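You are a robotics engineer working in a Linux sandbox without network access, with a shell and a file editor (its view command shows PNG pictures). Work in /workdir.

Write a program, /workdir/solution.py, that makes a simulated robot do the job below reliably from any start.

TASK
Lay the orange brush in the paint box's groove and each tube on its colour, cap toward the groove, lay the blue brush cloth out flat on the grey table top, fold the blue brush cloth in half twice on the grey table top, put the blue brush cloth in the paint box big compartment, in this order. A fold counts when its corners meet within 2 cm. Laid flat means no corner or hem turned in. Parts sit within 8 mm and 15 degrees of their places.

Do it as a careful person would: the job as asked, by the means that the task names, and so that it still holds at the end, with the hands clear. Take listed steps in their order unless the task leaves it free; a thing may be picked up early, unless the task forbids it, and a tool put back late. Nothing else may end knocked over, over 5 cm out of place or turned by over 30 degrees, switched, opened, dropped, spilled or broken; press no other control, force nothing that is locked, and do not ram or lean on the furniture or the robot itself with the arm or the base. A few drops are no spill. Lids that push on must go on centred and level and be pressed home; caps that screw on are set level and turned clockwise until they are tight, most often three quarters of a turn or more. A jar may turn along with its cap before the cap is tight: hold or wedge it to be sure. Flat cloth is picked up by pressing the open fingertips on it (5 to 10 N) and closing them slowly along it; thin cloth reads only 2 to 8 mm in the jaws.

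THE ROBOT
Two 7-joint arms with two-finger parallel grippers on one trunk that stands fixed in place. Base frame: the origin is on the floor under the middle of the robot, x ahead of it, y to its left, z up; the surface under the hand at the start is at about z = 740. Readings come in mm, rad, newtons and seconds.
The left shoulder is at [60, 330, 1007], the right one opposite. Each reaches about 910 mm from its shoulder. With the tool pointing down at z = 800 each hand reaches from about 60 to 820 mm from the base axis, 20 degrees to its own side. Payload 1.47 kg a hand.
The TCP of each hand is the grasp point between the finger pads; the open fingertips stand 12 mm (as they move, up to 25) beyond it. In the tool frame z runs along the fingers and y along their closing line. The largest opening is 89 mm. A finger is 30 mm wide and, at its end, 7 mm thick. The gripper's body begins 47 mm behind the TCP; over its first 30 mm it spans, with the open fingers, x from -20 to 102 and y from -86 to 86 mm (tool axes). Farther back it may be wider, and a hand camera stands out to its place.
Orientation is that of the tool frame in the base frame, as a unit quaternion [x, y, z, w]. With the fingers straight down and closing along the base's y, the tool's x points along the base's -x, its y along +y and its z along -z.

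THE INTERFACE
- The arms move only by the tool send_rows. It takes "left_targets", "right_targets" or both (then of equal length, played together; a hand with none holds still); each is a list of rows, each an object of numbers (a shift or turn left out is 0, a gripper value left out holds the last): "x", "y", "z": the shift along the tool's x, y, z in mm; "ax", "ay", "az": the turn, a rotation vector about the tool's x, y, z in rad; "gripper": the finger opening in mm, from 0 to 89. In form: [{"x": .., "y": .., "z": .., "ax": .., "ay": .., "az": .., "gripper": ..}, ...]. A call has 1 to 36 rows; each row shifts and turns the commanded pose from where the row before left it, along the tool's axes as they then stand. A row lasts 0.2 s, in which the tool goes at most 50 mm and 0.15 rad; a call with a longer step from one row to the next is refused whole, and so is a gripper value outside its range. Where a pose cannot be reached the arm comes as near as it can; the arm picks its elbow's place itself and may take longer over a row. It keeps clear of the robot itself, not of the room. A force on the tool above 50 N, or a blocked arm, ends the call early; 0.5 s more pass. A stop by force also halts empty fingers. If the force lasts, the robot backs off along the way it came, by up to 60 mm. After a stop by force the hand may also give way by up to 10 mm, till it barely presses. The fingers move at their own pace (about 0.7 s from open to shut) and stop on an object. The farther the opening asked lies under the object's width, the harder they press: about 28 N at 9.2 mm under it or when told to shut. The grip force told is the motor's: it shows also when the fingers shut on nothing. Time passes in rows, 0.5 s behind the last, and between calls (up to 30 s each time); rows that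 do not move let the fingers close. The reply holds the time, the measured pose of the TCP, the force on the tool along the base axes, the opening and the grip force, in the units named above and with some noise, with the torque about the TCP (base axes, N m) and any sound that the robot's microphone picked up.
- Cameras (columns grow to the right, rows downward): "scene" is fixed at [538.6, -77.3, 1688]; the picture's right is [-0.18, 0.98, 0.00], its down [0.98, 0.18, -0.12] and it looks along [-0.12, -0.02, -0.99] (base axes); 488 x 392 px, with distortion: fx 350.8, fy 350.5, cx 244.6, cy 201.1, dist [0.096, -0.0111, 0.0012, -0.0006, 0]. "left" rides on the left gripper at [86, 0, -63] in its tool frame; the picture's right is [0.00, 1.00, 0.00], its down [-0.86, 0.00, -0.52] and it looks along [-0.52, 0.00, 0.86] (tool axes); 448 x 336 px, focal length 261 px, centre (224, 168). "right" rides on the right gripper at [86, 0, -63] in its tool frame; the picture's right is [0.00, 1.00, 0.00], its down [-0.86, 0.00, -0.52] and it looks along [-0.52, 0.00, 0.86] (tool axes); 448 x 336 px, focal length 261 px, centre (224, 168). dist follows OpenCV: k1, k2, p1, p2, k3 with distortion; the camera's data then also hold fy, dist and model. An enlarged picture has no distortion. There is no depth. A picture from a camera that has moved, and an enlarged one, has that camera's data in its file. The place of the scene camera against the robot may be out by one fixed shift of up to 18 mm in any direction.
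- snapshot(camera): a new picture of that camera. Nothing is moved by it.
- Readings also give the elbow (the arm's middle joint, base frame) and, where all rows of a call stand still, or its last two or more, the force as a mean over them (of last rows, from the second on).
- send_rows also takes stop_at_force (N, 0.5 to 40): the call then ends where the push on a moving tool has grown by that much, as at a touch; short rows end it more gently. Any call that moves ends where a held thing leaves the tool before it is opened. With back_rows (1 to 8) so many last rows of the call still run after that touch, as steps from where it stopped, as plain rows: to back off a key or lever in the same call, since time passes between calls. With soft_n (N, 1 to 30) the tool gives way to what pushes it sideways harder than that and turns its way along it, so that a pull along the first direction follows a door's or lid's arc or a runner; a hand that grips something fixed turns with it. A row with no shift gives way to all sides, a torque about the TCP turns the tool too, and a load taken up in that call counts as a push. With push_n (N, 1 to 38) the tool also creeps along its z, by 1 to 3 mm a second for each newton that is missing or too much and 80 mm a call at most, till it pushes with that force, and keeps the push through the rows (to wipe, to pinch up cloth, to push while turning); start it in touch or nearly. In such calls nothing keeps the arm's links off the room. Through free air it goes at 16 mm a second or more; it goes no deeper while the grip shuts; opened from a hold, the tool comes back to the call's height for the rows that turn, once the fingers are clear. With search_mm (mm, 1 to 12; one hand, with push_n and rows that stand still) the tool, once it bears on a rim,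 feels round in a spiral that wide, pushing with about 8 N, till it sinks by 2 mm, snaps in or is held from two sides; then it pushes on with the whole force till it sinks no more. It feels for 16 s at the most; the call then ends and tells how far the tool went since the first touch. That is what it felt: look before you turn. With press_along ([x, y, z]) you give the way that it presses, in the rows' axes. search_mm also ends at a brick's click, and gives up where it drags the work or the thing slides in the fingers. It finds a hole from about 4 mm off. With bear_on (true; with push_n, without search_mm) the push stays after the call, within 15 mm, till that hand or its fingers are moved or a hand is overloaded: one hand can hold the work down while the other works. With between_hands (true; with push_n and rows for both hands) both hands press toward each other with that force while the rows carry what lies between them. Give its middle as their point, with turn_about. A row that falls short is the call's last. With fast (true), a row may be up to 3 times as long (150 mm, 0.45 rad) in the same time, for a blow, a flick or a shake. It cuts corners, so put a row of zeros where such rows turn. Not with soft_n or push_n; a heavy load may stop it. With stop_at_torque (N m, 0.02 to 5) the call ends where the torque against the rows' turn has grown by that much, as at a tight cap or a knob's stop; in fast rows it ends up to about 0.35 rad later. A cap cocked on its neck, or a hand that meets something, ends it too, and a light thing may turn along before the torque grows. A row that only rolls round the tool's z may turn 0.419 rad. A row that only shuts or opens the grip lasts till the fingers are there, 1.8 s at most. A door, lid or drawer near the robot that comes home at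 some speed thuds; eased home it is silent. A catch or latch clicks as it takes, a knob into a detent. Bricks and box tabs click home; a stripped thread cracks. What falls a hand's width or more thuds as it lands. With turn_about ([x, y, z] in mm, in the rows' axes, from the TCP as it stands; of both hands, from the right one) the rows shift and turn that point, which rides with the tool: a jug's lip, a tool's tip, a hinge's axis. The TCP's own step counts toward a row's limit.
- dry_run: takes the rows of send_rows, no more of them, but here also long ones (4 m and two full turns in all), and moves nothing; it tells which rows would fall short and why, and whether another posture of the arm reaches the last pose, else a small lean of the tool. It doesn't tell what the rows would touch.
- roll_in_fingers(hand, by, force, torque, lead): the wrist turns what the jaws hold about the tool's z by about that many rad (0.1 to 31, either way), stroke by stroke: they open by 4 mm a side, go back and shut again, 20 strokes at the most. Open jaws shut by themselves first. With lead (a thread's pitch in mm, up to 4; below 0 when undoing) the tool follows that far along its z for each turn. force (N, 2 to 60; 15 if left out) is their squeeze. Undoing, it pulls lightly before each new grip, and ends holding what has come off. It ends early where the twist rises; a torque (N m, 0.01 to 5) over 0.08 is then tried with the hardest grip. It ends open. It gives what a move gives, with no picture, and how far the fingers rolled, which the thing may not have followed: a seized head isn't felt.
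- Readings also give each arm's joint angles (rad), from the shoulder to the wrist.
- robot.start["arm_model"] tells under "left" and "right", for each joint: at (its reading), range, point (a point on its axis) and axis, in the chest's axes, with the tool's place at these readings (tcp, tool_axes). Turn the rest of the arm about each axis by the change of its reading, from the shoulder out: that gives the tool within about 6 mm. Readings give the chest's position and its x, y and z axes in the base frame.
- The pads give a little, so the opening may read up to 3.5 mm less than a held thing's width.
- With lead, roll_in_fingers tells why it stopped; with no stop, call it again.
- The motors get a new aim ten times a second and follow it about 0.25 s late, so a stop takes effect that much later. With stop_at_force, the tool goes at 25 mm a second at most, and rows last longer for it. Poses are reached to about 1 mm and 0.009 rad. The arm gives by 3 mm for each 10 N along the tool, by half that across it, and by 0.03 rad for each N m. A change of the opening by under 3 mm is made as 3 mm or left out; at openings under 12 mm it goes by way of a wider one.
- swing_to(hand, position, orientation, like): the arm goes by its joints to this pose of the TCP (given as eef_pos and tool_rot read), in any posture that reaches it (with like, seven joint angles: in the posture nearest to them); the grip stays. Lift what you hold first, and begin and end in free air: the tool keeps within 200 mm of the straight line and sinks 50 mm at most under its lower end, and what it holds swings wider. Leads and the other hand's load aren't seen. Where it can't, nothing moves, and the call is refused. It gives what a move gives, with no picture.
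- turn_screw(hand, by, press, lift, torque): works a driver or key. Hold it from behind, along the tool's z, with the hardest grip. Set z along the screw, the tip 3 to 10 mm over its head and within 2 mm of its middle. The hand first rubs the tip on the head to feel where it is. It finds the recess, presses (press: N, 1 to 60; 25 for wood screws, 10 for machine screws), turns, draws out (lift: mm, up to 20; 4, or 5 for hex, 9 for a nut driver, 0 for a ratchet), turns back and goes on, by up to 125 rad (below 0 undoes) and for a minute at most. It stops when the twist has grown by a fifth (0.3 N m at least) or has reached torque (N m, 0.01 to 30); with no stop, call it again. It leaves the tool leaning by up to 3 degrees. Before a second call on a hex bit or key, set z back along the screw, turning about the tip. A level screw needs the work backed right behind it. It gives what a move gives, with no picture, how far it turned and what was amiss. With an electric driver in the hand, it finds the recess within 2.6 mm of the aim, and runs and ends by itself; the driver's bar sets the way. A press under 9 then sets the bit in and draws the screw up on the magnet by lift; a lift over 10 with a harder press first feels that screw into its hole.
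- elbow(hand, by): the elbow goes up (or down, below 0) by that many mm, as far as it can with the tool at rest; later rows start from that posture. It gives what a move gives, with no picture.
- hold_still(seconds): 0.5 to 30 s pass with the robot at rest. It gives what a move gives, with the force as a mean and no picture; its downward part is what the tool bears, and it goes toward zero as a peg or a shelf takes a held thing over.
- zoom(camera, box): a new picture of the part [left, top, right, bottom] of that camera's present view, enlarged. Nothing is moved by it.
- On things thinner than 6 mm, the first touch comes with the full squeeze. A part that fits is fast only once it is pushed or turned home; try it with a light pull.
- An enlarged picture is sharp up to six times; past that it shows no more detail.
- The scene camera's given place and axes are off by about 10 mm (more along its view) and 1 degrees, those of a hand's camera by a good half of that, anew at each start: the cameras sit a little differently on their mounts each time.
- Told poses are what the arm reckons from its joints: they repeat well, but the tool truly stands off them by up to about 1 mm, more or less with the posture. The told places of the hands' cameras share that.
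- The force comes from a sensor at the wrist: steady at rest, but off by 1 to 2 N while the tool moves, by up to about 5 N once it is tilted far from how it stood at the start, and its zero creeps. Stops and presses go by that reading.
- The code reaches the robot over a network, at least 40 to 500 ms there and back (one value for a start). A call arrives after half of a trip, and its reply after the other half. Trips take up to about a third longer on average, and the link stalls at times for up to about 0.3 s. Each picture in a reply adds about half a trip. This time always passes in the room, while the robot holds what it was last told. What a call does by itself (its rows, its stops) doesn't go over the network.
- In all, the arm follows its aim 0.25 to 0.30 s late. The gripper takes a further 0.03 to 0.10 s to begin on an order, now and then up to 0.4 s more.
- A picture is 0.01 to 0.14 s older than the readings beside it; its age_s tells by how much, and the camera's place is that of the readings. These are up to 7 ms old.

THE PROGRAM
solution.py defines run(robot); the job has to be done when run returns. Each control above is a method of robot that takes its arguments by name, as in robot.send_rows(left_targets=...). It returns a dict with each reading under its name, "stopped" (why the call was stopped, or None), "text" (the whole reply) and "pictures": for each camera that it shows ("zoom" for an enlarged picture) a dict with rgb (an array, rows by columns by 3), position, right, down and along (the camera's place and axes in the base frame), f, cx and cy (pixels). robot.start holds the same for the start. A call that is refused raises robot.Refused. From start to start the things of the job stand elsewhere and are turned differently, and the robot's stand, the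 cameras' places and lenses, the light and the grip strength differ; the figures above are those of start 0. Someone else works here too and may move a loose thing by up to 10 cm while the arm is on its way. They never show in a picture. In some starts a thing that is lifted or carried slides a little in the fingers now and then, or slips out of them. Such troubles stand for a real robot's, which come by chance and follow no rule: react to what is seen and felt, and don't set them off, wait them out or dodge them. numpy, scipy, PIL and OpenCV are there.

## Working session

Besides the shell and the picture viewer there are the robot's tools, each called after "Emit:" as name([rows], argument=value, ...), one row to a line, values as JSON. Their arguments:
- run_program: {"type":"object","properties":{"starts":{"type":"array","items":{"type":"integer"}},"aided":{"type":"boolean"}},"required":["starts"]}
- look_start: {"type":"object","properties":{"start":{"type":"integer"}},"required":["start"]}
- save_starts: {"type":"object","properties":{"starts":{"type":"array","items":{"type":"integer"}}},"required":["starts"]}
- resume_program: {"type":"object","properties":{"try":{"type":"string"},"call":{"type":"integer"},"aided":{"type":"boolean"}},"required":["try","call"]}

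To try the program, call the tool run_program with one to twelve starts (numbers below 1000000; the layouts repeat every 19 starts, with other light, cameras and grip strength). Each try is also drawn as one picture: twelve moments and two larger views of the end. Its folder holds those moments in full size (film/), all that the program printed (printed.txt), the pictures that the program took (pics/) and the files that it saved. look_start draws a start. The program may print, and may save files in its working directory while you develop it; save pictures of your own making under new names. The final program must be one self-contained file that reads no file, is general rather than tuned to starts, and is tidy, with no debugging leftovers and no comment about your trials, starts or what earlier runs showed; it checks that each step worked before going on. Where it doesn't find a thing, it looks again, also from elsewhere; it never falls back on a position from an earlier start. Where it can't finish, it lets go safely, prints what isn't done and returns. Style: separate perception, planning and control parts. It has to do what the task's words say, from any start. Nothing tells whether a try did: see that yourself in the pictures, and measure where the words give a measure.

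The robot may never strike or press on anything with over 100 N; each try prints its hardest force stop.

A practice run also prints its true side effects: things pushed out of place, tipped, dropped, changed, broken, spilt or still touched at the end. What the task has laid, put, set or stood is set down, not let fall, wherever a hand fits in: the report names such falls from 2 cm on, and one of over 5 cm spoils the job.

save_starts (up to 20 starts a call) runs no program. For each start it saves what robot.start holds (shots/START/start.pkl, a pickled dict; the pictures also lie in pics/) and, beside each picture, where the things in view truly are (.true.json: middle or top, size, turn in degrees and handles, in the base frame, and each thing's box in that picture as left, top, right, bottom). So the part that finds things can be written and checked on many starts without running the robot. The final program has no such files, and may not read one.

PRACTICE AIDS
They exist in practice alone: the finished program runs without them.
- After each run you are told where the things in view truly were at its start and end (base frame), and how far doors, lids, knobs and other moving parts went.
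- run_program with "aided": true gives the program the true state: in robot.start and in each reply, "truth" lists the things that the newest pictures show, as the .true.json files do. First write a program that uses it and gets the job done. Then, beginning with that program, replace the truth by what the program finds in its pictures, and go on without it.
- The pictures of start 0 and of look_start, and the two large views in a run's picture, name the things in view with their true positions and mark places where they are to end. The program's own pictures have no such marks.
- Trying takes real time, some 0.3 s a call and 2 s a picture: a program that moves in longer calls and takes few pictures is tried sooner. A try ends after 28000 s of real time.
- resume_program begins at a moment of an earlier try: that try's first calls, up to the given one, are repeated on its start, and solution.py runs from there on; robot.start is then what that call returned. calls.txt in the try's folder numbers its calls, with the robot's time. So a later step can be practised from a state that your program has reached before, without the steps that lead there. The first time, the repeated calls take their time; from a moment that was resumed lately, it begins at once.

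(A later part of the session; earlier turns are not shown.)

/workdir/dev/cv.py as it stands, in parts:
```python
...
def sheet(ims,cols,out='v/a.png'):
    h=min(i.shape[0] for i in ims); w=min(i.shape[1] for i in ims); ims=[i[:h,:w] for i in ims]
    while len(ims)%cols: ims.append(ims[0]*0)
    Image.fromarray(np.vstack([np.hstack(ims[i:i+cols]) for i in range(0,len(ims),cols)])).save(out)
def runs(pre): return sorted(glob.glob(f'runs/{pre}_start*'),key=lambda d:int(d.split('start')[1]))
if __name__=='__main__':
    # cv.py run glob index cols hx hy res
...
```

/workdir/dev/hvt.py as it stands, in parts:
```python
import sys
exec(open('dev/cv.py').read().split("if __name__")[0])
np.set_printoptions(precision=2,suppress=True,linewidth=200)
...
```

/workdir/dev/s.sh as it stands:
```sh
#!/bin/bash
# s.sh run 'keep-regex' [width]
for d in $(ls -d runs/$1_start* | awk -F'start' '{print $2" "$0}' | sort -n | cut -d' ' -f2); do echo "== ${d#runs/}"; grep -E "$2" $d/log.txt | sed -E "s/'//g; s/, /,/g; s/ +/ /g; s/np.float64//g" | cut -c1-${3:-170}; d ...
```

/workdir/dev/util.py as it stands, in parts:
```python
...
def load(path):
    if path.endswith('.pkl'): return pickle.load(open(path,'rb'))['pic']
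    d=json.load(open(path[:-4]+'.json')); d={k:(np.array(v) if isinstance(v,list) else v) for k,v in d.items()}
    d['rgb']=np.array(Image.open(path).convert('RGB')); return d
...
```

Emit:
run_program(starts=[1,2,4,5,6,7,9,10,12,13,14,15], aided=true)

```text
start 1: the program ran to its end; ended at 211 s after 100 calls; force stops 0; side effects: none; picture: runs/022_start1/film.png
truly, at the start (base frame, mm): white small tube middle [548.0, 246.0, 754.0], turned -90.0 degrees; yellow small tube middle [444.0, 114.0, 754.0], turned 90.0 degrees; red small tube middle [548.0, 114.0, 754.0], turned 90.0 degrees; green small tube middle [444.0, 246.0, 754.0], turned -90.0 degrees; blue small tube middle [496.0, 114.0, 754.0], turned 90.0 degrees; black small tube middle [496.0, 246.0, 754.0], turned -90.0 degrees; orange brush middle [589.0, 180.0, 752.0], turned -90.0 degrees; blue brush cloth middle [754.0, 210.0, 745.0], its own corners [[567.0, 351.0, 741.0], [580.0, 63.0, 752.0], [932.0, 63.0, 741.0], [928.0, 365.0, 741.0]], 100% lying open; grey table top top [572.0, -270.0, 740.0], turned 90.0 degrees; paint box big compartment top [512.0, 180.0, 746.0], turned -90.0 degrees; canvas key middle [441.0, 419.0, 759.0], turned -180.0 degrees; canvas key middle [493.0, 419.0, 759.0], turned -180.0 degrees; canvas key middle [389.0, 419.0, 759.0], turned -180.0 degrees; key rest middle [415.0, 455.0, 748.0], turned -90.0 degrees; canvas key middle [337.0, 419.0, 759.0], turned -180.0 degrees; canvas key middle [441.0, 499.0, 759.0], turned 180.0 degrees
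truly, at the end (base frame, mm): white small tube middle [548.0, 246.0, 754.0], turned -90.0 degrees; yellow small tube middle [444.0, 114.0, 754.0], turned 90.0 degrees; red small tube middle [548.0, 114.0, 754.0], turned 90.0 degrees; green small tube middle [444.0, 246.0, 754.0], turned -90.0 degrees; blue small tube middle [496.0, 114.0, 754.0], turned 90.0 degrees; black small tube middle [496.0, 246.0, 754.0], turned -90.0 degrees; orange brush middle [589.0, 180.0, 752.0], turned -90.0 degrees; blue brush cloth middle [408.0, -154.0, 744.0], its own corners [[319.0, -8.0, 741.0], [330.0, -296.0, 741.0], [316.0, -282.0, 748.0], [321.0, -15.0, 743.0]], 45% lying open; grey table top top [572.0, -270.0, 740.0], turned 90.0 degrees; paint box big compartment top [512.0, 180.0, 746.0], turned -90.0 degrees; canvas key middle [337.0, 499.0, 759.0], turned 180.0 degrees; canvas key middle [389.0, 499.0, 759.0], turned 180.0 degrees; canvas key middle [441.0, 499.0, 759.0], turned 180.0 degrees; canvas key middle [337.0, 419.0, 759.0], turned -180.0 degrees; canvas key middle [389.0, 419.0, 759.0], turned -180.0 degrees; key rest middle [415.0, 455.0, 748.0], turned -90.0 degrees

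start 2: the program ran to its end; ended at 212 s after 97 calls; force stops 0; side effects: none; picture: runs/022_start2/film.png
truly, at the start (base frame, mm): white small tube middle [548.0, 246.0, 754.0], turned -90.0 degrees; yellow small tube middle [444.0, 114.0, 754.0], turned 90.0 degrees; red small tube middle [548.0, 114.0, 754.0], turned 90.0 degrees; green small tube middle [444.0, 246.0, 754.0], turned -90.0 degrees; blue small tube middle [496.0, 114.0, 754.0], turned 90.0 degrees; black small tube middle [496.0, 246.0, 754.0], turned -90.0 degrees; orange brush middle [589.0, 180.0, 752.0], turned -90.0 degrees; blue brush cloth middle [725.0, 129.0, 746.0], its own corners [[531.0, 264.0, 764.0], [553.0, -23.0, 741.0], [915.0, -2.0, 741.0], [882.0, 299.0, 741.0]], 100% lying open; grey table top top [573.0, -270.0, 740.0], turned 90.0 degrees; paint box big compartment top [512.0, 180.0, 746.0], turned -90.0 degrees; canvas key middle [389.0, 419.0, 759.0], turned -180.0 degrees; canvas key middle [441.0, 419.0, 759.0], turned -180.0 degrees; canvas key middle [337.0, 419.0, 759.0], turned -180.0 degrees; canvas key middle [493.0, 419.0, 759.0], turned -180.0 degrees; key rest middle [415.0, 455.0, 748.0], turned -90.0 degrees; canvas key middle [389.0, 499.0, 759.0], turned 180.0 degrees
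truly, at the end (base frame, mm): white small tube middle [548.0, 246.0, 754.0], turned -90.0 degrees; yellow small tube middle [444.0, 114.0, 754.0], turned 90.0 degrees; red small tube middle [548.0, 114.0, 754.0], turned 90.0 degrees; green small tube middle [444.0, 246.0, 754.0], turned -90.0 degrees; blue small tube middle [496.0, 114.0, 754.0], turned 90.0 degrees; black small tube middle [496.0, 246.0, 754.0], turned -90.0 degrees; orange brush middle [589.0, 180.0, 752.0], turned -90.0 degrees; blue brush cloth middle [408.0, -152.0, 744.0], its own corners [[329.0, 2.0, 745.0], [330.0, -290.0, 741.0], [317.0, -292.0, 741.0], [314.0, -19.0, 754.0]], 48% lying open; grey table top top [573.0, -270.0, 740.0], turned 90.0 degrees; paint box big compartment top [512.0, 180.0, 746.0], turned -90.0 degrees; canvas key middle [337.0, 499.0, 759.0], turned 180.0 degrees; canvas key middle [389.0, 499.0, 759.0], turned 180.0 degrees; canvas key middle [441.0, 499.0, 759.0], turned 180.0 degrees; canvas key middle [337.0, 419.0, 759.0], turned -180.0 degrees; canvas key middle [389.0, 419.0, 759.0], turned -180.0 degrees; key rest middle [415.0, 455.0, 748.0], turned -90.0 degrees

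start 4: the program ran to its end; ended at 178 s after 96 calls; force stops 0; side effects: none; picture: runs/022_start4/film.png
truly, at the start (base frame, mm): white small tube middle [548.0, 246.0, 754.0], turned -90.0 degrees; yellow small tube middle [444.0, 114.0, 754.0], turned 90.0 degrees; red small tube middle [548.0, 115.0, 754.0], turned 90.0 degrees; green small tube middle [444.0, 246.0, 754.0], turned -90.0 degrees; blue small tube middle [496.0, 114.0, 754.0], turned 90.0 degrees; black small tube middle [496.0, 246.0, 754.0], turned -90.0 degrees; blue brush cloth middle [736.0, 174.0, 746.0], its own corners [[571.0, 346.0, 761.0], [543.0, 53.0, 766.0], [896.0, 6.0, 741.0], [926.0, 307.0, 741.0]], 100% lying open; grey table top top [573.0, -270.0, 740.0], turned 90.0 degrees; paint box big compartment top [512.0, 180.0, 746.0], turned -90.0 degrees; canvas key middle [493.0, 419.0, 759.0], turned -180.0 degrees; canvas key middle [441.0, 419.0, 759.0], turned -180.0 degrees; paint box middle [438.0, 180.0, 753.0], turned -90.0 degrees; canvas key middle [493.0, 499.0, 759.0], turned -180.0 degrees; key rest middle [415.0, 455.0, 748.0], turned -90.0 degrees; canvas key middle [441.0, 499.0, 759.0], turned -180.0 degrees; canvas key middle [337.0, 419.0, 759.0], turned -180.0 degrees
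truly, at the end (base frame, mm): white small tube middle [548.0, 246.0, 754.0], turned -90.0 degrees; yellow small tube middle [444.0, 114.0, 754.0], turned 90.0 degrees; red small tube middle [548.0, 115.0, 754.0], turned 90.0 degrees; green small tube middle [444.0, 246.0, 754.0], turned -90.0 degrees; blue small tube middle [496.0, 114.0, 754.0], turned 90.0 degrees; black small tube middle [496.0, 246.0, 754.0], turned -90.0 degrees; orange brush middle [589.0, 181.0, 752.0], turned -90.0 degrees; blue brush cloth middle [404.0, -158.0, 745.0], its own corners [[333.0, -16.0, 741.0], [314.0, -260.0, 741.0], [302.0, -277.0, 741.0], [325.0, -17.0, 754.0]], 48% lying open; grey table top top [573.0, -270.0, 740.0], turned 90.0 degrees; paint box big compartment top [512.0, 180.0, 746.0], turned -90.0 degrees; canvas key middle [441.0, 499.0, 759.0], turned -180.0 degrees; canvas key middle [337.0, 419.0, 759.0], turned -180.0 degrees; canvas key middle [389.0, 419.0, 759.0], turned -180.0 degrees; key rest middle [415.0, 455.0, 748.0], turned -90.0 degrees; canvas key middle [493.0, 499.0, 759.0], turned -180.0 degrees; canvas key middle [441.0, 419.0, 759.0], turned -180.0 degrees

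start 5: the program ran to its end; ended at 178 s after 96 calls; force stops 0; side effects: none; picture: runs/022_start5/film.png
truly, at the start (base frame, mm): white small tube middle [548.0, 246.0, 754.0], turned -90.0 degrees; yellow small tube middle [444.0, 114.0, 754.0], turned 90.0 degrees; red small tube middle [548.0, 114.0, 754.0], turned 90.0 degrees; green small tube middle [444.0, 246.0, 754.0], turned -90.0 degrees; blue small tube middle [496.0, 114.0, 754.0], turned 90.0 degrees; black small tube middle [496.0, 246.0, 754.0], turned -90.0 degrees; orange brush middle [589.0, 180.0, 752.0], turned -90.0 degrees; blue brush cloth middle [746.0, 185.0, 745.0], its own corners [[542.0, 306.0, 762.0], [589.0, 16.0, 757.0], [943.0, 65.0, 741.0], [894.0, 364.0, 741.0]], 100% lying open; grey table top top [572.0, -270.0, 740.0], turned 90.0 degrees; paint box big compartment top [512.0, 180.0, 746.0], turned -90.0 degrees; canvas key middle [389.0, 419.0, 759.0], turned -180.0 degrees; paint box middle [438.0, 180.0, 753.0], turned -90.0 degrees; canvas key middle [337.0, 419.0, 759.0], turned -180.0 degrees; canvas key middle [441.0, 419.0, 759.0], turned -180.0 degrees; canvas key middle [493.0, 419.0, 759.0], turned -180.0 degrees; key rest middle [415.0, 455.0, 748.0], turned -90.0 degrees
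truly, at the end (base frame, mm): white small tube middle [548.0, 246.0, 754.0], turned -90.0 degrees; yellow small tube middle [444.0, 114.0, 754.0], turned 90.0 degrees; red small tube middle [548.0, 114.0, 754.0], turned 90.0 degrees; green small tube middle [444.0, 246.0, 754.0], turned -90.0 degrees; blue small tube middle [496.0, 114.0, 754.0], turned 90.0 degrees; black small tube middle [496.0, 246.0, 754.0], turned -90.0 degrees; orange brush middle [589.0, 180.0, 752.0], turned -90.0 degrees; blue brush cloth middle [397.0, -158.0, 745.0], its own corners [[308.0, -22.0, 741.0], [327.0, -292.0, 741.0], [314.0, -268.0, 741.0], [320.0, -33.0, 743.0]], 45% lying open; grey table top top [572.0, -270.0, 740.0], turned 90.0 degrees; paint box big compartment top [512.0, 180.0, 746.0], turned -90.0 degrees; canvas key middle [337.0, 499.0, 759.0], turned 180.0 degrees; canvas key middle [389.0, 499.0, 759.0], turned 180.0 degrees; canvas key middle [441.0, 499.0, 759.0], turned 180.0 degrees; canvas key middle [337.0, 419.0, 759.0], turned -180.0 degrees; canvas key middle [389.0, 419.0, 759.0], turned -180.0 degrees; key rest middle [415.0, 455.0, 748.0], turned -90.0 degrees

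start 6: the program ran to its end; ended at 189 s after 97 calls; force stops 0; side effects: none; picture: runs/022_start6/film.png
truly, at the start (base frame, mm): white small tube middle [548.0, 246.0, 754.0], turned -90.0 degrees; yellow small tube middle [444.0, 114.0, 754.0], turned 90.0 degrees; red small tube middle [548.0, 115.0, 754.0], turned 90.0 degrees; green small tube middle [444.0, 246.0, 754.0], turned -90.0 degrees; blue small tube middle [496.0, 114.0, 754.0], turned 90.0 degrees; black small tube middle [496.0, 246.0, 754.0], turned -90.0 degrees; blue brush cloth middle [738.0, 120.0, 745.0], its own corners [[575.0, 291.0, 748.0], [542.0, 3.0, 741.0], [900.0, -44.0, 741.0], [925.0, 257.0, 741.0]], 100% lying open; grey table top top [573.0, -270.0, 740.0], turned 90.0 degrees; paint box big compartment top [512.0, 180.0, 746.0], turned -90.0 degrees; canvas key middle [441.0, 419.0, 759.0], turned -180.0 degrees; canvas key middle [389.0, 419.0, 759.0], turned -180.0 degrees; canvas key middle [493.0, 419.0, 759.0], turned -180.0 degrees; canvas key middle [337.0, 419.0, 759.0], turned -180.0 degrees; key rest middle [415.0, 455.0, 748.0], turned -90.0 degrees; canvas key middle [441.0, 499.0, 759.0], turned -180.0 degrees; canvas key middle [389.0, 499.0, 759.0], turned -180.0 degrees
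truly, at the end (base frame, mm): white small tube middle [548.0, 246.0, 754.0], turned -90.0 degrees; yellow small tube middle [444.0, 114.0, 754.0], turned 90.0 degrees; red small tube middle [548.0, 115.0, 754.0], turned 90.0 degrees; green small tube middle [444.0, 246.0, 754.0], turned -90.0 degrees; blue small tube middle [496.0, 114.0, 754.0], turned 90.0 degrees; black small tube middle [496.0, 246.0, 754.0], turned -90.0 degrees; orange brush middle [589.0, 181.0, 752.0], turned -90.0 degrees; blue brush cloth middle [385.0, -151.0, 745.0], its own corners [[323.0, -5.0, 741.0], [312.0, -287.0, 741.0], [348.0, -283.0, 750.0], [286.0, -43.0, 753.0]], 43% lying open; grey table top top [573.0, -270.0, 740.0], turned 90.0 degrees; paint box big compartment top [512.0, 180.0, 746.0], turned -90.0 degrees; canvas key middle [337.0, 499.0, 759.0], turned -180.0 degrees; canvas key middle [389.0, 499.0, 759.0], turned -180.0 degrees; canvas key middle [441.0, 499.0, 759.0], turned -180.0 degrees; canvas key middle [337.0, 419.0, 759.0], turned -180.0 degrees; canvas key middle [389.0, 419.0, 759.0], turned -180.0 degrees; key rest middle [415.0, 455.0, 748.0], turned -90.0 degrees

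start 7: the program ran to its end; ended at 192 s after 96 calls; force stops 0; side effects: none; picture: runs/022_start7/film.png
truly, at the start (base frame, mm): white small tube middle [548.0, 246.0, 754.0], turned -90.0 degrees; yellow small tube middle [444.0, 114.0, 754.0], turned 90.0 degrees; red small tube middle [548.0, 114.0, 754.0], turned 90.0 degrees; green small tube middle [444.0, 246.0, 754.0], turned -90.0 degrees; blue small tube middle [496.0, 114.0, 754.0], turned 90.0 degrees; black small tube middle [496.0, 246.0, 754.0], turned -90.0 degrees; orange brush middle [589.0, 180.0, 752.0], turned -90.0 degrees; blue brush cloth middle [762.0, 202.0, 745.0], its own corners [[553.0, 308.0, 766.0], [617.0, 20.0, 754.0], [949.0, 104.0, 762.0], [902.0, 383.0, 741.0]], 98% lying open; grey table top top [572.0, -270.0, 740.0], turned 90.0 degrees; paint box big compartment top [512.0, 180.0, 746.0], turned -90.0 degrees; paint box middle [438.0, 180.0, 753.0], turned -90.0 degrees; canvas key middle [389.0, 419.0, 759.0], turned -180.0 degrees; canvas key middle [441.0, 419.0, 759.0], turned -180.0 degrees; canvas key middle [337.0, 419.0, 759.0], turned -180.0 degrees; canvas key middle [493.0, 419.0, 759.0], turned -180.0 degrees; key rest middle [415.0, 455.0, 748.0], turned -90.0 degrees
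truly, at the end (base frame, mm): white small tube middle [548.0, 246.0, 754.0], turned -90.0 degrees; yellow small tube middle [444.0, 114.0, 754.0], turned 90.0 degrees; red small tube middle [548.0, 114.0, 754.0], turned 90.0 degrees; green small tube middle [444.0, 246.0, 754.0], turned -90.0 degrees; blue small tube middle [496.0, 114.0, 754.0], turned 90.0 degrees; black small tube middle [496.0, 246.0, 754.0], turned -90.0 degrees; orange brush middle [589.0, 180.0, 752.0], turned -90.0 degrees; blue brush cloth middle [405.0, -155.0, 744.0], its own corners [[320.0, -1.0, 741.0], [319.0, -293.0, 741.0], [316.0, -291.0, 746.0], [327.0, -33.0, 764.0]], 48% lying open; grey table top top [572.0, -270.0, 740.0], turned 90.0 degrees; paint box big compartment top [512.0, 180.0, 746.0], turned -90.0 degrees; canvas key middle [337.0, 499.0, 759.0], turned 180.0 degrees; canvas key middle [389.0, 499.0, 759.0], turned 180.0 degrees; canvas key middle [441.0, 499.0, 759.0], turned 180.0 degrees; canvas key middle [337.0, 419.0, 759.0], turned -180.0 degrees; canvas key middle [389.0, 419.0, 759.0], turned -180.0 degrees; key rest middle [415.0, 455.0, 748.0], turned -90.0 degrees

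start 9: the program ran to its end; ended at 211 s after 97 calls; force stops 0; side effects: none; picture: runs/022_start9/film.png
truly, at the start (base frame, mm): white small tube middle [548.0, 246.0, 754.0], turned -90.0 degrees; yellow small tube middle [444.0, 114.0, 754.0], turned 90.0 degrees; red small tube middle [548.0, 114.0, 754.0], turned 90.0 degrees; green small tube middle [444.0, 246.0, 754.0], turned -90.0 degrees; blue small tube middle [496.0, 114.0, 754.0], turned 90.0 degrees; black small tube middle [496.0, 246.0, 754.0], turned -90.0 degrees; blue brush cloth middle [726.0, 150.0, 746.0], its own corners [[528.0, 278.0, 756.0], [560.0, -7.0, 741.0], [920.0, 25.0, 741.0], [879.0, 324.0, 741.0]], 100% lying open; grey table top top [573.0, -270.0, 740.0], turned 90.0 degrees; paint box big compartment top [512.0, 180.0, 746.0], turned -90.0 degrees; canvas key middle [493.0, 419.0, 759.0], turned -180.0 degrees; canvas key middle [441.0, 419.0, 759.0], turned -180.0 degrees; paint box middle [438.0, 180.0, 753.0], turned -90.0 degrees; canvas key middle [389.0, 419.0, 759.0], turned -180.0 degrees; key rest middle [415.0, 455.0, 748.0], turned -90.0 degrees; canvas key middle [493.0, 499.0, 759.0], turned 180.0 degrees; canvas key middle [441.0, 499.0, 759.0], turned 180.0 degrees
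truly, at the end (base frame, mm): white small tube middle [548.0, 246.0, 754.0], turned -90.0 degrees; yellow small tube middle [444.0, 114.0, 754.0], turned 90.0 degrees; red small tube middle [548.0, 114.0, 754.0], turned 90.0 degrees; green small tube middle [444.0, 246.0, 754.0], turned -90.0 degrees; blue small tube middle [496.0, 114.0, 754.0], turned 90.0 degrees; black small tube middle [496.0, 246.0, 754.0], turned -90.0 degrees; orange brush middle [589.0, 180.0, 752.0], turned -90.0 degrees; blue brush cloth middle [402.0, -149.0, 744.0], its own corners [[325.0, -2.0, 741.0], [326.0, -289.0, 741.0], [346.0, -281.0, 774.0], [309.0, -15.0, 742.0]], 48% lying open; grey table top top [573.0, -270.0, 740.0], turned 90.0 degrees; paint box big compartment top [512.0, 180.0, 746.0], turned -90.0 degrees; canvas key middle [337.0, 499.0, 759.0], turned 180.0 degrees; canvas key middle [389.0, 499.0, 759.0], turned 180.0 degrees; canvas key middle [441.0, 499.0, 759.0], turned 180.0 degrees; canvas key middle [337.0, 419.0, 759.0], turned -180.0 degrees; canvas key middle [389.0, 419.0, 759.0], turned -180.0 degrees; key rest middle [415.0, 455.0, 748.0], turned -90.0 degrees

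start 10: the program ran to its end; ended at 194 s after 100 calls; force stops 0; side effects: none; picture: runs/022_start10/film.png
truly, at the start (base frame, mm): white small tube middle [548.0, 246.0, 754.0], turned -90.0 degrees; yellow small tube middle [444.0, 114.0, 754.0], turned 90.0 degrees; red small tube middle [548.0, 115.0, 754.0], turned 90.0 degrees; green small tube middle [444.0, 246.0, 754.0], turned -90.0 degrees; blue small tube middle [496.0, 114.0, 754.0], turned 90.0 degrees; black small tube middle [496.0, 246.0, 754.0], turned -90.0 degrees; orange brush middle [589.0, 181.0, 752.0], turned -90.0 degrees; blue brush cloth middle [764.0, 137.0, 744.0], its own corners [[617.0, 311.0, 760.0], [573.0, 25.0, 748.0], [930.0, -21.0, 741.0], [922.0, 274.0, 741.0]], 94% lying open; grey table top top [573.0, -270.0, 740.0], turned 90.0 degrees; paint box big compartment top [512.0, 180.0, 746.0], turned -90.0 degrees; canvas key middle [493.0, 419.0, 759.0], turned -180.0 degrees; canvas key middle [493.0, 499.0, 759.0], turned -180.0 degrees; canvas key middle [389.0, 419.0, 759.0], turned -180.0 degrees; key rest middle [415.0, 455.0, 748.0], turned -90.0 degrees; paint box middle [438.0, 180.0, 753.0], turned -90.0 degrees; canvas key middle [337.0, 419.0, 759.0], turned -180.0 degrees
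truly, at the end (base frame, mm): white small tube middle [548.0, 246.0, 754.0], turned -90.0 degrees; yellow small tube middle [444.0, 114.0, 754.0], turned 90.0 degrees; red small tube middle [548.0, 115.0, 754.0], turned 90.0 degrees; green small tube middle [444.0, 246.0, 754.0], turned -90.0 degrees; blue small tube middle [496.0, 114.0, 754.0], turned 90.0 degrees; black small tube middle [496.0, 246.0, 754.0], turned -90.0 degrees; orange brush middle [589.0, 181.0, 752.0], turned -90.0 degrees; blue brush cloth middle [392.0, -179.0, 745.0], its own corners [[308.0, -39.0, 741.0], [298.0, -305.0, 741.0], [298.0, -299.0, 742.0], [308.0, -42.0, 743.0]], 46% lying open; grey table top top [573.0, -270.0, 740.0], turned 90.0 degrees; paint box big compartment top [512.0, 180.0, 746.0], turned -90.0 degrees; canvas key middle [337.0, 499.0, 759.0], turned -180.0 degrees; canvas key middle [337.0, 419.0, 759.0], turned -180.0 degrees; canvas key middle [389.0, 419.0, 759.0], turned -180.0 degrees; key rest middle [415.0, 455.0, 748.0], turned -90.0 degrees; canvas key middle [493.0, 499.0, 759.0], turned -180.0 degrees; canvas key middle [441.0, 419.0, 759.0], turned -180.0 degrees

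start 12: the program ran to its end; ended at 175 s after 97 calls; force stops 0; side effects: none; picture: runs/022_start12/film.png
truly, at the start (base frame, mm): white small tube middle [548.0, 246.0, 754.0], turned -90.0 degrees; yellow small tube middle [444.0, 114.0, 754.0], turned 90.0 degrees; red small tube middle [548.0, 115.0, 754.0], turned 90.0 degrees; green small tube middle [444.0, 246.0, 754.0], turned -90.0 degrees; blue small tube middle [496.0, 114.0, 754.0], turned 90.0 degrees; black small tube middle [496.0, 246.0, 754.0], turned -90.0 degrees; blue brush cloth middle [730.0, 127.0, 746.0], its own corners [[560.0, 292.0, 754.0], [538.0, 4.0, 741.0], [897.0, -32.0, 741.0], [912.0, 270.0, 741.0]], 100% lying open; grey table top top [573.0, -270.0, 740.0], turned 90.0 degrees; paint box big compartment top [512.0, 180.0, 746.0], turned -90.0 degrees; canvas key middle [389.0, 419.0, 759.0], turned -180.0 degrees; canvas key middle [337.0, 419.0, 759.0], turned -180.0 degrees; paint box middle [438.0, 180.0, 753.0], turned -90.0 degrees; canvas key middle [441.0, 419.0, 759.0], turned -180.0 degrees; canvas key middle [493.0, 419.0, 759.0], turned -180.0 degrees; key rest middle [415.0, 455.0, 748.0], turned -90.0 degrees; canvas key middle [389.0, 499.0, 759.0], turned -180.0 degrees
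truly, at the end (base frame, mm): white small tube middle [548.0, 246.0, 754.0], turned -90.0 degrees; yellow small tube middle [444.0, 114.0, 754.0], turned 90.0 degrees; red small tube middle [548.0, 115.0, 754.0], turned 90.0 degrees; green small tube middle [444.0, 246.0, 754.0], turned -90.0 degrees; blue small tube middle [496.0, 114.0, 754.0], turned 90.0 degrees; black small tube middle [496.0, 246.0, 754.0], turned -90.0 degrees; orange brush middle [589.0, 181.0, 752.0], turned -90.0 degrees; blue brush cloth middle [403.0, -151.0, 747.0], its own corners [[354.0, -15.0, 753.0], [340.0, -277.0, 741.0], [331.0, -258.0, 741.0], [309.0, -31.0, 744.0]], 41% lying open; grey table top top [573.0, -270.0, 740.0], turned 90.0 degrees; paint box big compartment top [512.0, 180.0, 746.0], turned -90.0 degrees; canvas key middle [337.0, 499.0, 759.0], turned -180.0 degrees; canvas key middle [389.0, 499.0, 759.0], turned -180.0 degrees; canvas key middle [441.0, 499.0, 759.0], turned -180.0 degrees; canvas key middle [337.0, 419.0, 759.0], turned -180.0 degrees; canvas key middle [389.0, 419.0, 759.0], turned -180.0 degrees; key rest middle [415.0, 455.0, 748.0], turned -90.0 degrees

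start 13: the program ran to its end; ended at 195 s after 96 calls; force stops 0; side effects: none; picture: runs/022_start13/film.png
truly, at the start (base frame, mm): white small tube middle [548.0, 246.0, 754.0], turned -90.0 degrees; yellow small tube middle [444.0, 114.0, 754.0], turned 90.0 degrees; red small tube middle [548.0, 114.0, 754.0], turned 90.0 degrees; green small tube middle [444.0, 246.0, 754.0], turned -90.0 degrees; blue small tube middle [496.0, 114.0, 754.0], turned 90.0 degrees; black small tube middle [496.0, 246.0, 754.0], turned -90.0 degrees; blue brush cloth middle [715.0, 198.0, 747.0], its own corners [[534.0, 343.0, 739.0], [535.0, 58.0, 749.0], [889.0, 47.0, 741.0], [892.0, 349.0, 741.0]], 100% lying open; grey table top top [573.0, -270.0, 740.0], turned 90.0 degrees; paint box big compartment top [512.0, 180.0, 746.0], turned -90.0 degrees; paint box middle [438.0, 180.0, 753.0], turned -90.0 degrees; canvas key middle [389.0, 419.0, 759.0], turned -180.0 degrees; canvas key middle [337.0, 419.0, 759.0], turned -180.0 degrees; canvas key middle [441.0, 419.0, 759.0], turned -180.0 degrees; canvas key middle [493.0, 419.0, 759.0], turned -180.0 degrees; key rest middle [415.0, 455.0, 748.0], turned -90.0 degrees; canvas key middle [389.0, 499.0, 759.0], turned 180.0 degrees
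truly, at the end (base frame, mm): white small tube middle [548.0, 246.0, 754.0], turned -90.0 degrees; yellow small tube middle [444.0, 114.0, 754.0], turned 90.0 degrees; red small tube middle [548.0, 114.0, 754.0], turned 90.0 degrees; green small tube middle [444.0, 246.0, 754.0], turned -90.0 degrees; blue small tube middle [496.0, 114.0, 754.0], turned 90.0 degrees; black small tube middle [496.0, 246.0, 754.0], turned -90.0 degrees; orange brush middle [589.0, 180.0, 752.0], turned -90.0 degrees; blue brush cloth middle [409.0, -154.0, 745.0], its own corners [[323.0, -16.0, 741.0], [325.0, -272.0, 741.0], [331.0, -255.0, 741.0], [310.0, -27.0, 744.0]], 45% lying open; grey table top top [573.0, -270.0, 740.0], turned 90.0 degrees; paint box big compartment top [512.0, 180.0, 746.0], turned -90.0 degrees; canvas key middle [337.0, 499.0, 759.0], turned 180.0 degrees; canvas key middle [389.0, 499.0, 759.0], turned 180.0 degrees; canvas key middle [441.0, 499.0, 759.0], turned 180.0 degrees; canvas key middle [337.0, 419.0, 759.0], turned -180.0 degrees; canvas key middle [389.0, 419.0, 759.0], turned -180.0 degrees; key rest middle [415.0, 455.0, 748.0], turned -90.0 degrees

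start 14: the program ran to its end; ended at 226 s after 97 calls; force stops 0; side effects: none; picture: runs/022_start14/film.png
truly, at the start (base frame, mm): white small tube middle [548.0, 246.0, 754.0], turned -90.0 degrees; yellow small tube middle [444.0, 114.0, 754.0], turned 90.0 degrees; red small tube middle [548.0, 115.0, 754.0], turned 90.0 degrees; green small tube middle [444.0, 246.0, 754.0], turned -90.0 degrees; blue small tube middle [496.0, 114.0, 754.0], turned 90.0 degrees; black small tube middle [496.0, 246.0, 754.0], turned -90.0 degrees; blue brush cloth middle [734.0, 163.0, 746.0], its own corners [[571.0, 338.0, 769.0], [539.0, 44.0, 770.0], [892.0, -7.0, 741.0], [924.0, 294.0, 741.0]], 100% lying open; grey table top top [573.0, -270.0, 740.0], turned 90.0 degrees; paint box big compartment top [512.0, 180.0, 746.0], turned -90.0 degrees; paint box middle [438.0, 180.0, 753.0], turned -90.0 degrees; canvas key middle [389.0, 419.0, 759.0], turned -180.0 degrees; canvas key middle [441.0, 419.0, 759.0], turned -180.0 degrees; canvas key middle [337.0, 419.0, 759.0], turned -180.0 degrees; canvas key middle [493.0, 419.0, 759.0], turned -180.0 degrees; key rest middle [415.0, 455.0, 748.0], turned -90.0 degrees; canvas key middle [389.0, 499.0, 759.0], turned -180.0 degrees
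truly, at the end (base frame, mm): white small tube middle [548.0, 246.0, 754.0], turned -90.0 degrees; yellow small tube middle [444.0, 114.0, 754.0], turned 90.0 degrees; red small tube middle [548.0, 115.0, 754.0], turned 90.0 degrees; green small tube middle [444.0, 246.0, 754.0], turned -90.0 degrees; blue small tube middle [496.0, 114.0, 754.0], turned 90.0 degrees; black small tube middle [496.0, 246.0, 754.0], turned -90.0 degrees; orange brush middle [589.0, 181.0, 752.0], turned -90.0 degrees; blue brush cloth middle [372.0, -154.0, 746.0], its own corners [[288.0, -7.0, 741.0], [320.0, -294.0, 741.0], [294.0, -275.0, 744.0], [294.0, -16.0, 750.0]], 45% lying open; grey table top top [573.0, -270.0, 740.0], turned 90.0 degrees; paint box big compartment top [512.0, 180.0, 746.0], turned -90.0 degrees; canvas key middle [337.0, 499.0, 759.0], turned -180.0 degrees; canvas key middle [389.0, 499.0, 759.0], turned -180.0 degrees; canvas key middle [441.0, 499.0, 759.0], turned -180.0 degrees; canvas key middle [337.0, 419.0, 759.0], turned -180.0 degrees; canvas key middle [389.0, 419.0, 759.0], turned -180.0 degrees; key rest middle [415.0, 455.0, 748.0], turned -90.0 degrees

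start 15: the program ran to its end; ended at 193 s after 97 calls; force stops 0; side effects: none; picture: runs/022_start15/film.png
truly, at the start (base frame, mm): white small tube middle [548.0, 246.0, 754.0], turned -90.0 degrees; yellow small tube middle [444.0, 114.0, 754.0], turned 90.0 degrees; red small tube middle [548.0, 114.0, 754.0], turned 90.0 degrees; green small tube middle [444.0, 246.0, 754.0], turned -90.0 degrees; blue small tube middle [496.0, 114.0, 754.0], turned 90.0 degrees; black small tube middle [496.0, 246.0, 754.0], turned -90.0 degrees; orange brush middle [589.0, 180.0, 752.0], turned -90.0 degrees; blue brush cloth middle [751.0, 107.0, 744.0], its own corners [[572.0, 260.0, 750.0], [567.0, -32.0, 741.0], [931.0, -40.0, 741.0], [923.0, 263.0, 741.0]], 100% lying open; grey table top top [572.0, -270.0, 740.0], turned 90.0 degrees; paint box big compartment top [512.0, 180.0, 746.0], turned -90.0 degrees; paint box middle [438.0, 180.0, 753.0], turned -90.0 degrees; canvas key middle [441.0, 419.0, 759.0], turned -180.0 degrees; canvas key middle [493.0, 419.0, 759.0], turned -180.0 degrees; canvas key middle [389.0, 419.0, 759.0], turned -180.0 degrees; key rest middle [415.0, 455.0, 748.0], turned -90.0 degrees; canvas key middle [441.0, 499.0, 759.0], turned 180.0 degrees
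truly, at the end (base frame, mm): white small tube middle [548.0, 246.0, 754.0], turned -90.0 degrees; yellow small tube middle [444.0, 114.0, 754.0], turned 90.0 degrees; red small tube middle [548.0, 114.0, 754.0], turned 90.0 degrees; green small tube middle [444.0, 246.0, 754.0], turned -90.0 degrees; blue small tube middle [496.0, 114.0, 754.0], turned 90.0 degrees; black small tube middle [496.0, 246.0, 754.0], turned -90.0 degrees; orange brush middle [589.0, 180.0, 752.0], turned -90.0 degrees; blue brush cloth middle [380.0, -147.0, 745.0], its own corners [[317.0, 5.0, 741.0], [311.0, -289.0, 741.0], [292.0, -281.0, 741.0], [283.0, -12.0, 741.0]], 48% lying open; grey table top top [572.0, -270.0, 740.0], turned 90.0 degrees; paint box big compartment top [512.0, 180.0, 746.0], turned -90.0 degrees; canvas key middle [337.0, 499.0, 759.0], turned 180.0 degrees; canvas key middle [389.0, 499.0, 759.0], turned 180.0 degrees; canvas key middle [441.0, 499.0, 759.0], turned 180.0 degrees; canvas key middle [337.0, 419.0, 759.0], turned -180.0 degrees; canvas key middle [389.0, 419.0, 759.0], turned -180.0 degrees; key rest middle [415.0, 455.0, 748.0], turned -90.0 degrees
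```

```bash
cd /workdir; dev/s.sh 022 'RES|CRASH|Error|STOP' | paste -s -d' ' | sed 's/== 022_/\n/g'
```

```text
start1 RES L 0,-1,11 R -7,3,1  STOP stopped in row 3 (right hand): the held thing left the tool; the commanded pose is now the measured one RES (44,12,0,7,1) 1.9>1.9(35) 3.8>3.5(35) 8.0>2.6(23) 0.0>0.0(38) 7.0>2.6(28) 2.6>2.6(29) 3.2>2.9(30) RES L 2,-7,2 R -14,14,7 
start2 RES L 0,-1,9 R -6,2,2 RES (44,12,2,7,1) 2.8>2.8(21) 2.8>2.8(7) 6.7>2.5(-9) 2.5>2.0(30) 3.1>2.5(5) 2.8>2.8(-15) 7.3>2.5(-21) RES L -15,-21,9 R -13,-2,0 
start4 RES L -3,-2,12 R -14,2,13 RES (44,12,4,7,1) 6.0>2.4(-22) 5.6>2.4(-39) 3.6>3.6(-14) 4.8>2.0(-17) 2.4>2.4(-40) 2.8>2.8(-35) 3.6>3.6(-26) RES L -8,-1,13 R -12,-17,0 
start5 RES L -5,-2,7 R -2,2,10  STOP stopped in row 4 (right hand): the held thing left the tool; the commanded pose is now the measured one RES (44,12,0,13,1) 2.9>2.9(36) 2.9>2.9(27) 2.3>2.3(2) 0.0>0.0(35) 6.8>6.5(30) 3.2>3.2(2) 2.9>2.3(7) RES L 12,-11,2 R -13,24,0 
start6 RES L -26,-23,29 R 51,16,3 RES (44,12,2,13,1) 7.2>6.8(15) 5.7>5.3(-6) 12.9>12.2(1) 6.8>3.0(15) 2.7>2.7(13) 3.4>3.0(3) 2.7>2.7(-6) RES L -37,-38,12 R 36,4,9 
start7 RES L 1,1,8 R -3,5,1 RES (44,12,0,4,1) 5.7>2.3(38) 3.1>3.1(32) 4.7>2.3(15) 6.8>1.6(36) 3.9>2.3(23) 2.9>2.9(28) 6.0>2.3(24) RES L 7,-32,23 R -3,2,5 
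start9 RES L -1,-2,11 R -7,2,2 RES (39,10,2,9,1) 5.1>2.1(11) 2.5>2.5(4) 6.5>2.5(-23) 6.8>2.1(20) 12.7>2.5(17) 8.0>2.9(2) 2.5>2.5(-15) RES L -16,-13,1 R 20,8,33 
start10 RES L -3,-5,13 R -4,-2,5 RES (52,10,2,9,1) 6.3>5.2(6) 3.7>3.7(-13) 11.8>11.5(-6) 3.3>1.9(17) 3.7>3.7(-11) 11.8>11.5(-10) 6.3>4.8(-12) RES L 0,-3,2 R 0,6,1 
start12 RES L 24,-4,12 R -8,17,24 RES (62,10,2,9,1) 13.4>12.5(13) 3.8>3.5(-3) 13.1>13.1(-18) 5.1>5.1(22) 3.2>3.2(-5) 6.4>3.8(-23) 4.5>4.5(-48) RES L -45,-16,-9 R -9,19,0 
start13 RES L 3,0,13 R -6,4,3 RES (62,-10,0,8,1) 8.4>6.8(25) 6.0>2.4(-10) 6.0>5.6(-20) 7.6>7.6(35) 2.8>2.8(31) 4.0>2.4(-10) 6.8>3.6(-3) RES L -13,-11,3 R 6,17,0 
start14 RES L -7,-1,10 R -10,0,7 RES (62,-10,0,8,0) 2.3>2.3(-13) 6.7>6.7(2) 6.1>5.5(-14) 7.5>7.2(21) 6.7>2.3(-5) 2.0>2.0(-8) 10.7>10.4(-9) RES L 6,-9,9 R -26,19,3 
start15 RES L 0,-1,11 R -7,1,2 RES (44,12,2,9,0) 2.8>2.4(16) 5.2>1.6(10) 6.4>2.4(-10) 11.6>10.8(21) 3.6>0.8(4) 2.4>2.4(-37) 2.0>2.0(-37) RES L -34,-17,0 R -19,8,0
```

```bash
cd /workdir && cat > dev/tv.py <<'E'
import sys
exec(open('dev/cv.py').read().split("if __name__")[0])
ims=[]
for a in sys.argv[2:]:
    st,k=a.split(':'); f=sorted(glob.glob(f'runs/{sys.argv[1]}_start{st}/p*_trial*.pkl'))[int(k)]
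    im=pickle.load(open(f,'rb'))['pic']['rgb'][130:336,74:374].copy(); im=cv2.resize(im,None,fx=1.25,fy=1.25,interpolation=cv2.INTER_CUBIC); cv2.putText(im,a,(3,12),0,0.45,(255,0,255)); ims.append(im)
sheet(ims,4)
E
python dev/tv.py 022 1:0 1:2 2:0 2:2 10:0 10:1 10:2 10:4 12:0 12:1 13:0 13:4; grep -E "do_fold|PINCH|SHORT" runs/022_start6/log.txt runs/022_start12/log.txt -h | sed -E "s/, /,/g; s/ +/ /g; s/ j=\[[^]]*\]//g" | cut -c1-170
```

```text
[17] t=34.9 move/pinch/do_fold l [661.3,-51.9,800.7] F=[0.0,0.1,-0.2] o=48.6 r [659.3,-255.7,797.8] F=[0.1,0.0,0.0] o=49.8
[18] t=36.8 move/pinch/do_fold l [660.9,-52.0,768.5] F=[-0.1,-0.1,0.0] o=48.6 r [658.8,-255.5,767.1] F=[0.5,0.0,0.1] o=49.8
[19] t=38.4 grip/pinch/do_fold l [661.4,-52.0,764.5] F=[-1.3,1.0,6.6] o=49.0 r [659.6,-255.7,763.8] F=[-1.5,-0.1,7.1] o=50.2
[20] t=41.2 pinch/do_fold/experiment l [641.0,-52.8,766.4] F=[2.1,-1.0,6.2] o=2.3 r [639.3,-254.8,765.8] F=[-0.3,0.4,7.0] o=2.7
[21] t=42.4 move/pinch/do_fold l [639.1,-52.3,775.5] F=[0.1,-1.5,0.2] o=2.3 r [636.9,-255.3,776.0] F=[-0.4,1.5,0.1] o=2.7
PINCH left 1 2.3
PINCH right 1 2.7
[22] t=48.2 move/fold/do_fold l [349.8,-50.9,771.6] F=[0.2,-2.2,0.1] o=2.3 r [350.4,-254.8,771.3] F=[-0.2,1.7,0.2] o=2.7
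[23] t=51.6 move/fold/do_fold l [308.8,-50.6,859.8] F=[-0.1,-0.1,-0.3] o=44.8 r [309.4,-255.5,859.4] F=[0.1,-0.4,0.0] o=45.2
[17] t=35.8 move/pinch/do_fold l [660.1,-50.7,800.9] F=[-0.1,0.0,0.3] o=49.3 r [661.2,-251.9,797.7] F=[0.1,0.2,0.2] o=49.3
[18] t=37.0 move/pinch/do_fold l [660.5,-50.0,769.2] F=[-0.1,0.0,0.2] o=49.3 r [660.2,-252.1,766.8] F=[0.2,0.2,0.1] o=49.3
[19] t=38.6 grip/pinch/do_fold l [661.3,-50.5,763.9] F=[-1.5,1.5,7.5] o=49.6 r [661.2,-252.0,763.6] F=[-2.2,-0.2,7.7] o=49.9
[20] t=46.1 pinch/do_fold/experiment l [640.9,-51.3,765.9] F=[1.1,-0.8,7.5] o=2.6 r [641.7,-251.6,765.7] F=[2.4,0.8,6.9] o=3.2
[21] t=47.1 move/pinch/do_fold l [638.7,-50.7,774.0] F=[-0.1,-1.5,-0.4] o=2.6 r [638.8,-251.8,774.5] F=[0.0,1.5,0.0] o=3.5
PINCH left 1 2.6
PINCH right 1 3.5
[22] t=52.9 move/fold/do_fold l [350.2,-51.3,772.7] F=[0.0,-1.9,0.3] o=2.6 r [350.2,-252.9,772.5] F=[0.3,1.8,0.4] o=3.5
[23] t=56.3 move/fold/do_fold l [310.4,-51.6,860.8] F=[-0.1,0.0,0.3] o=44.8 r [310.0,-253.3,861.5] F=[0.0,0.1,-0.1] o=44.8
```

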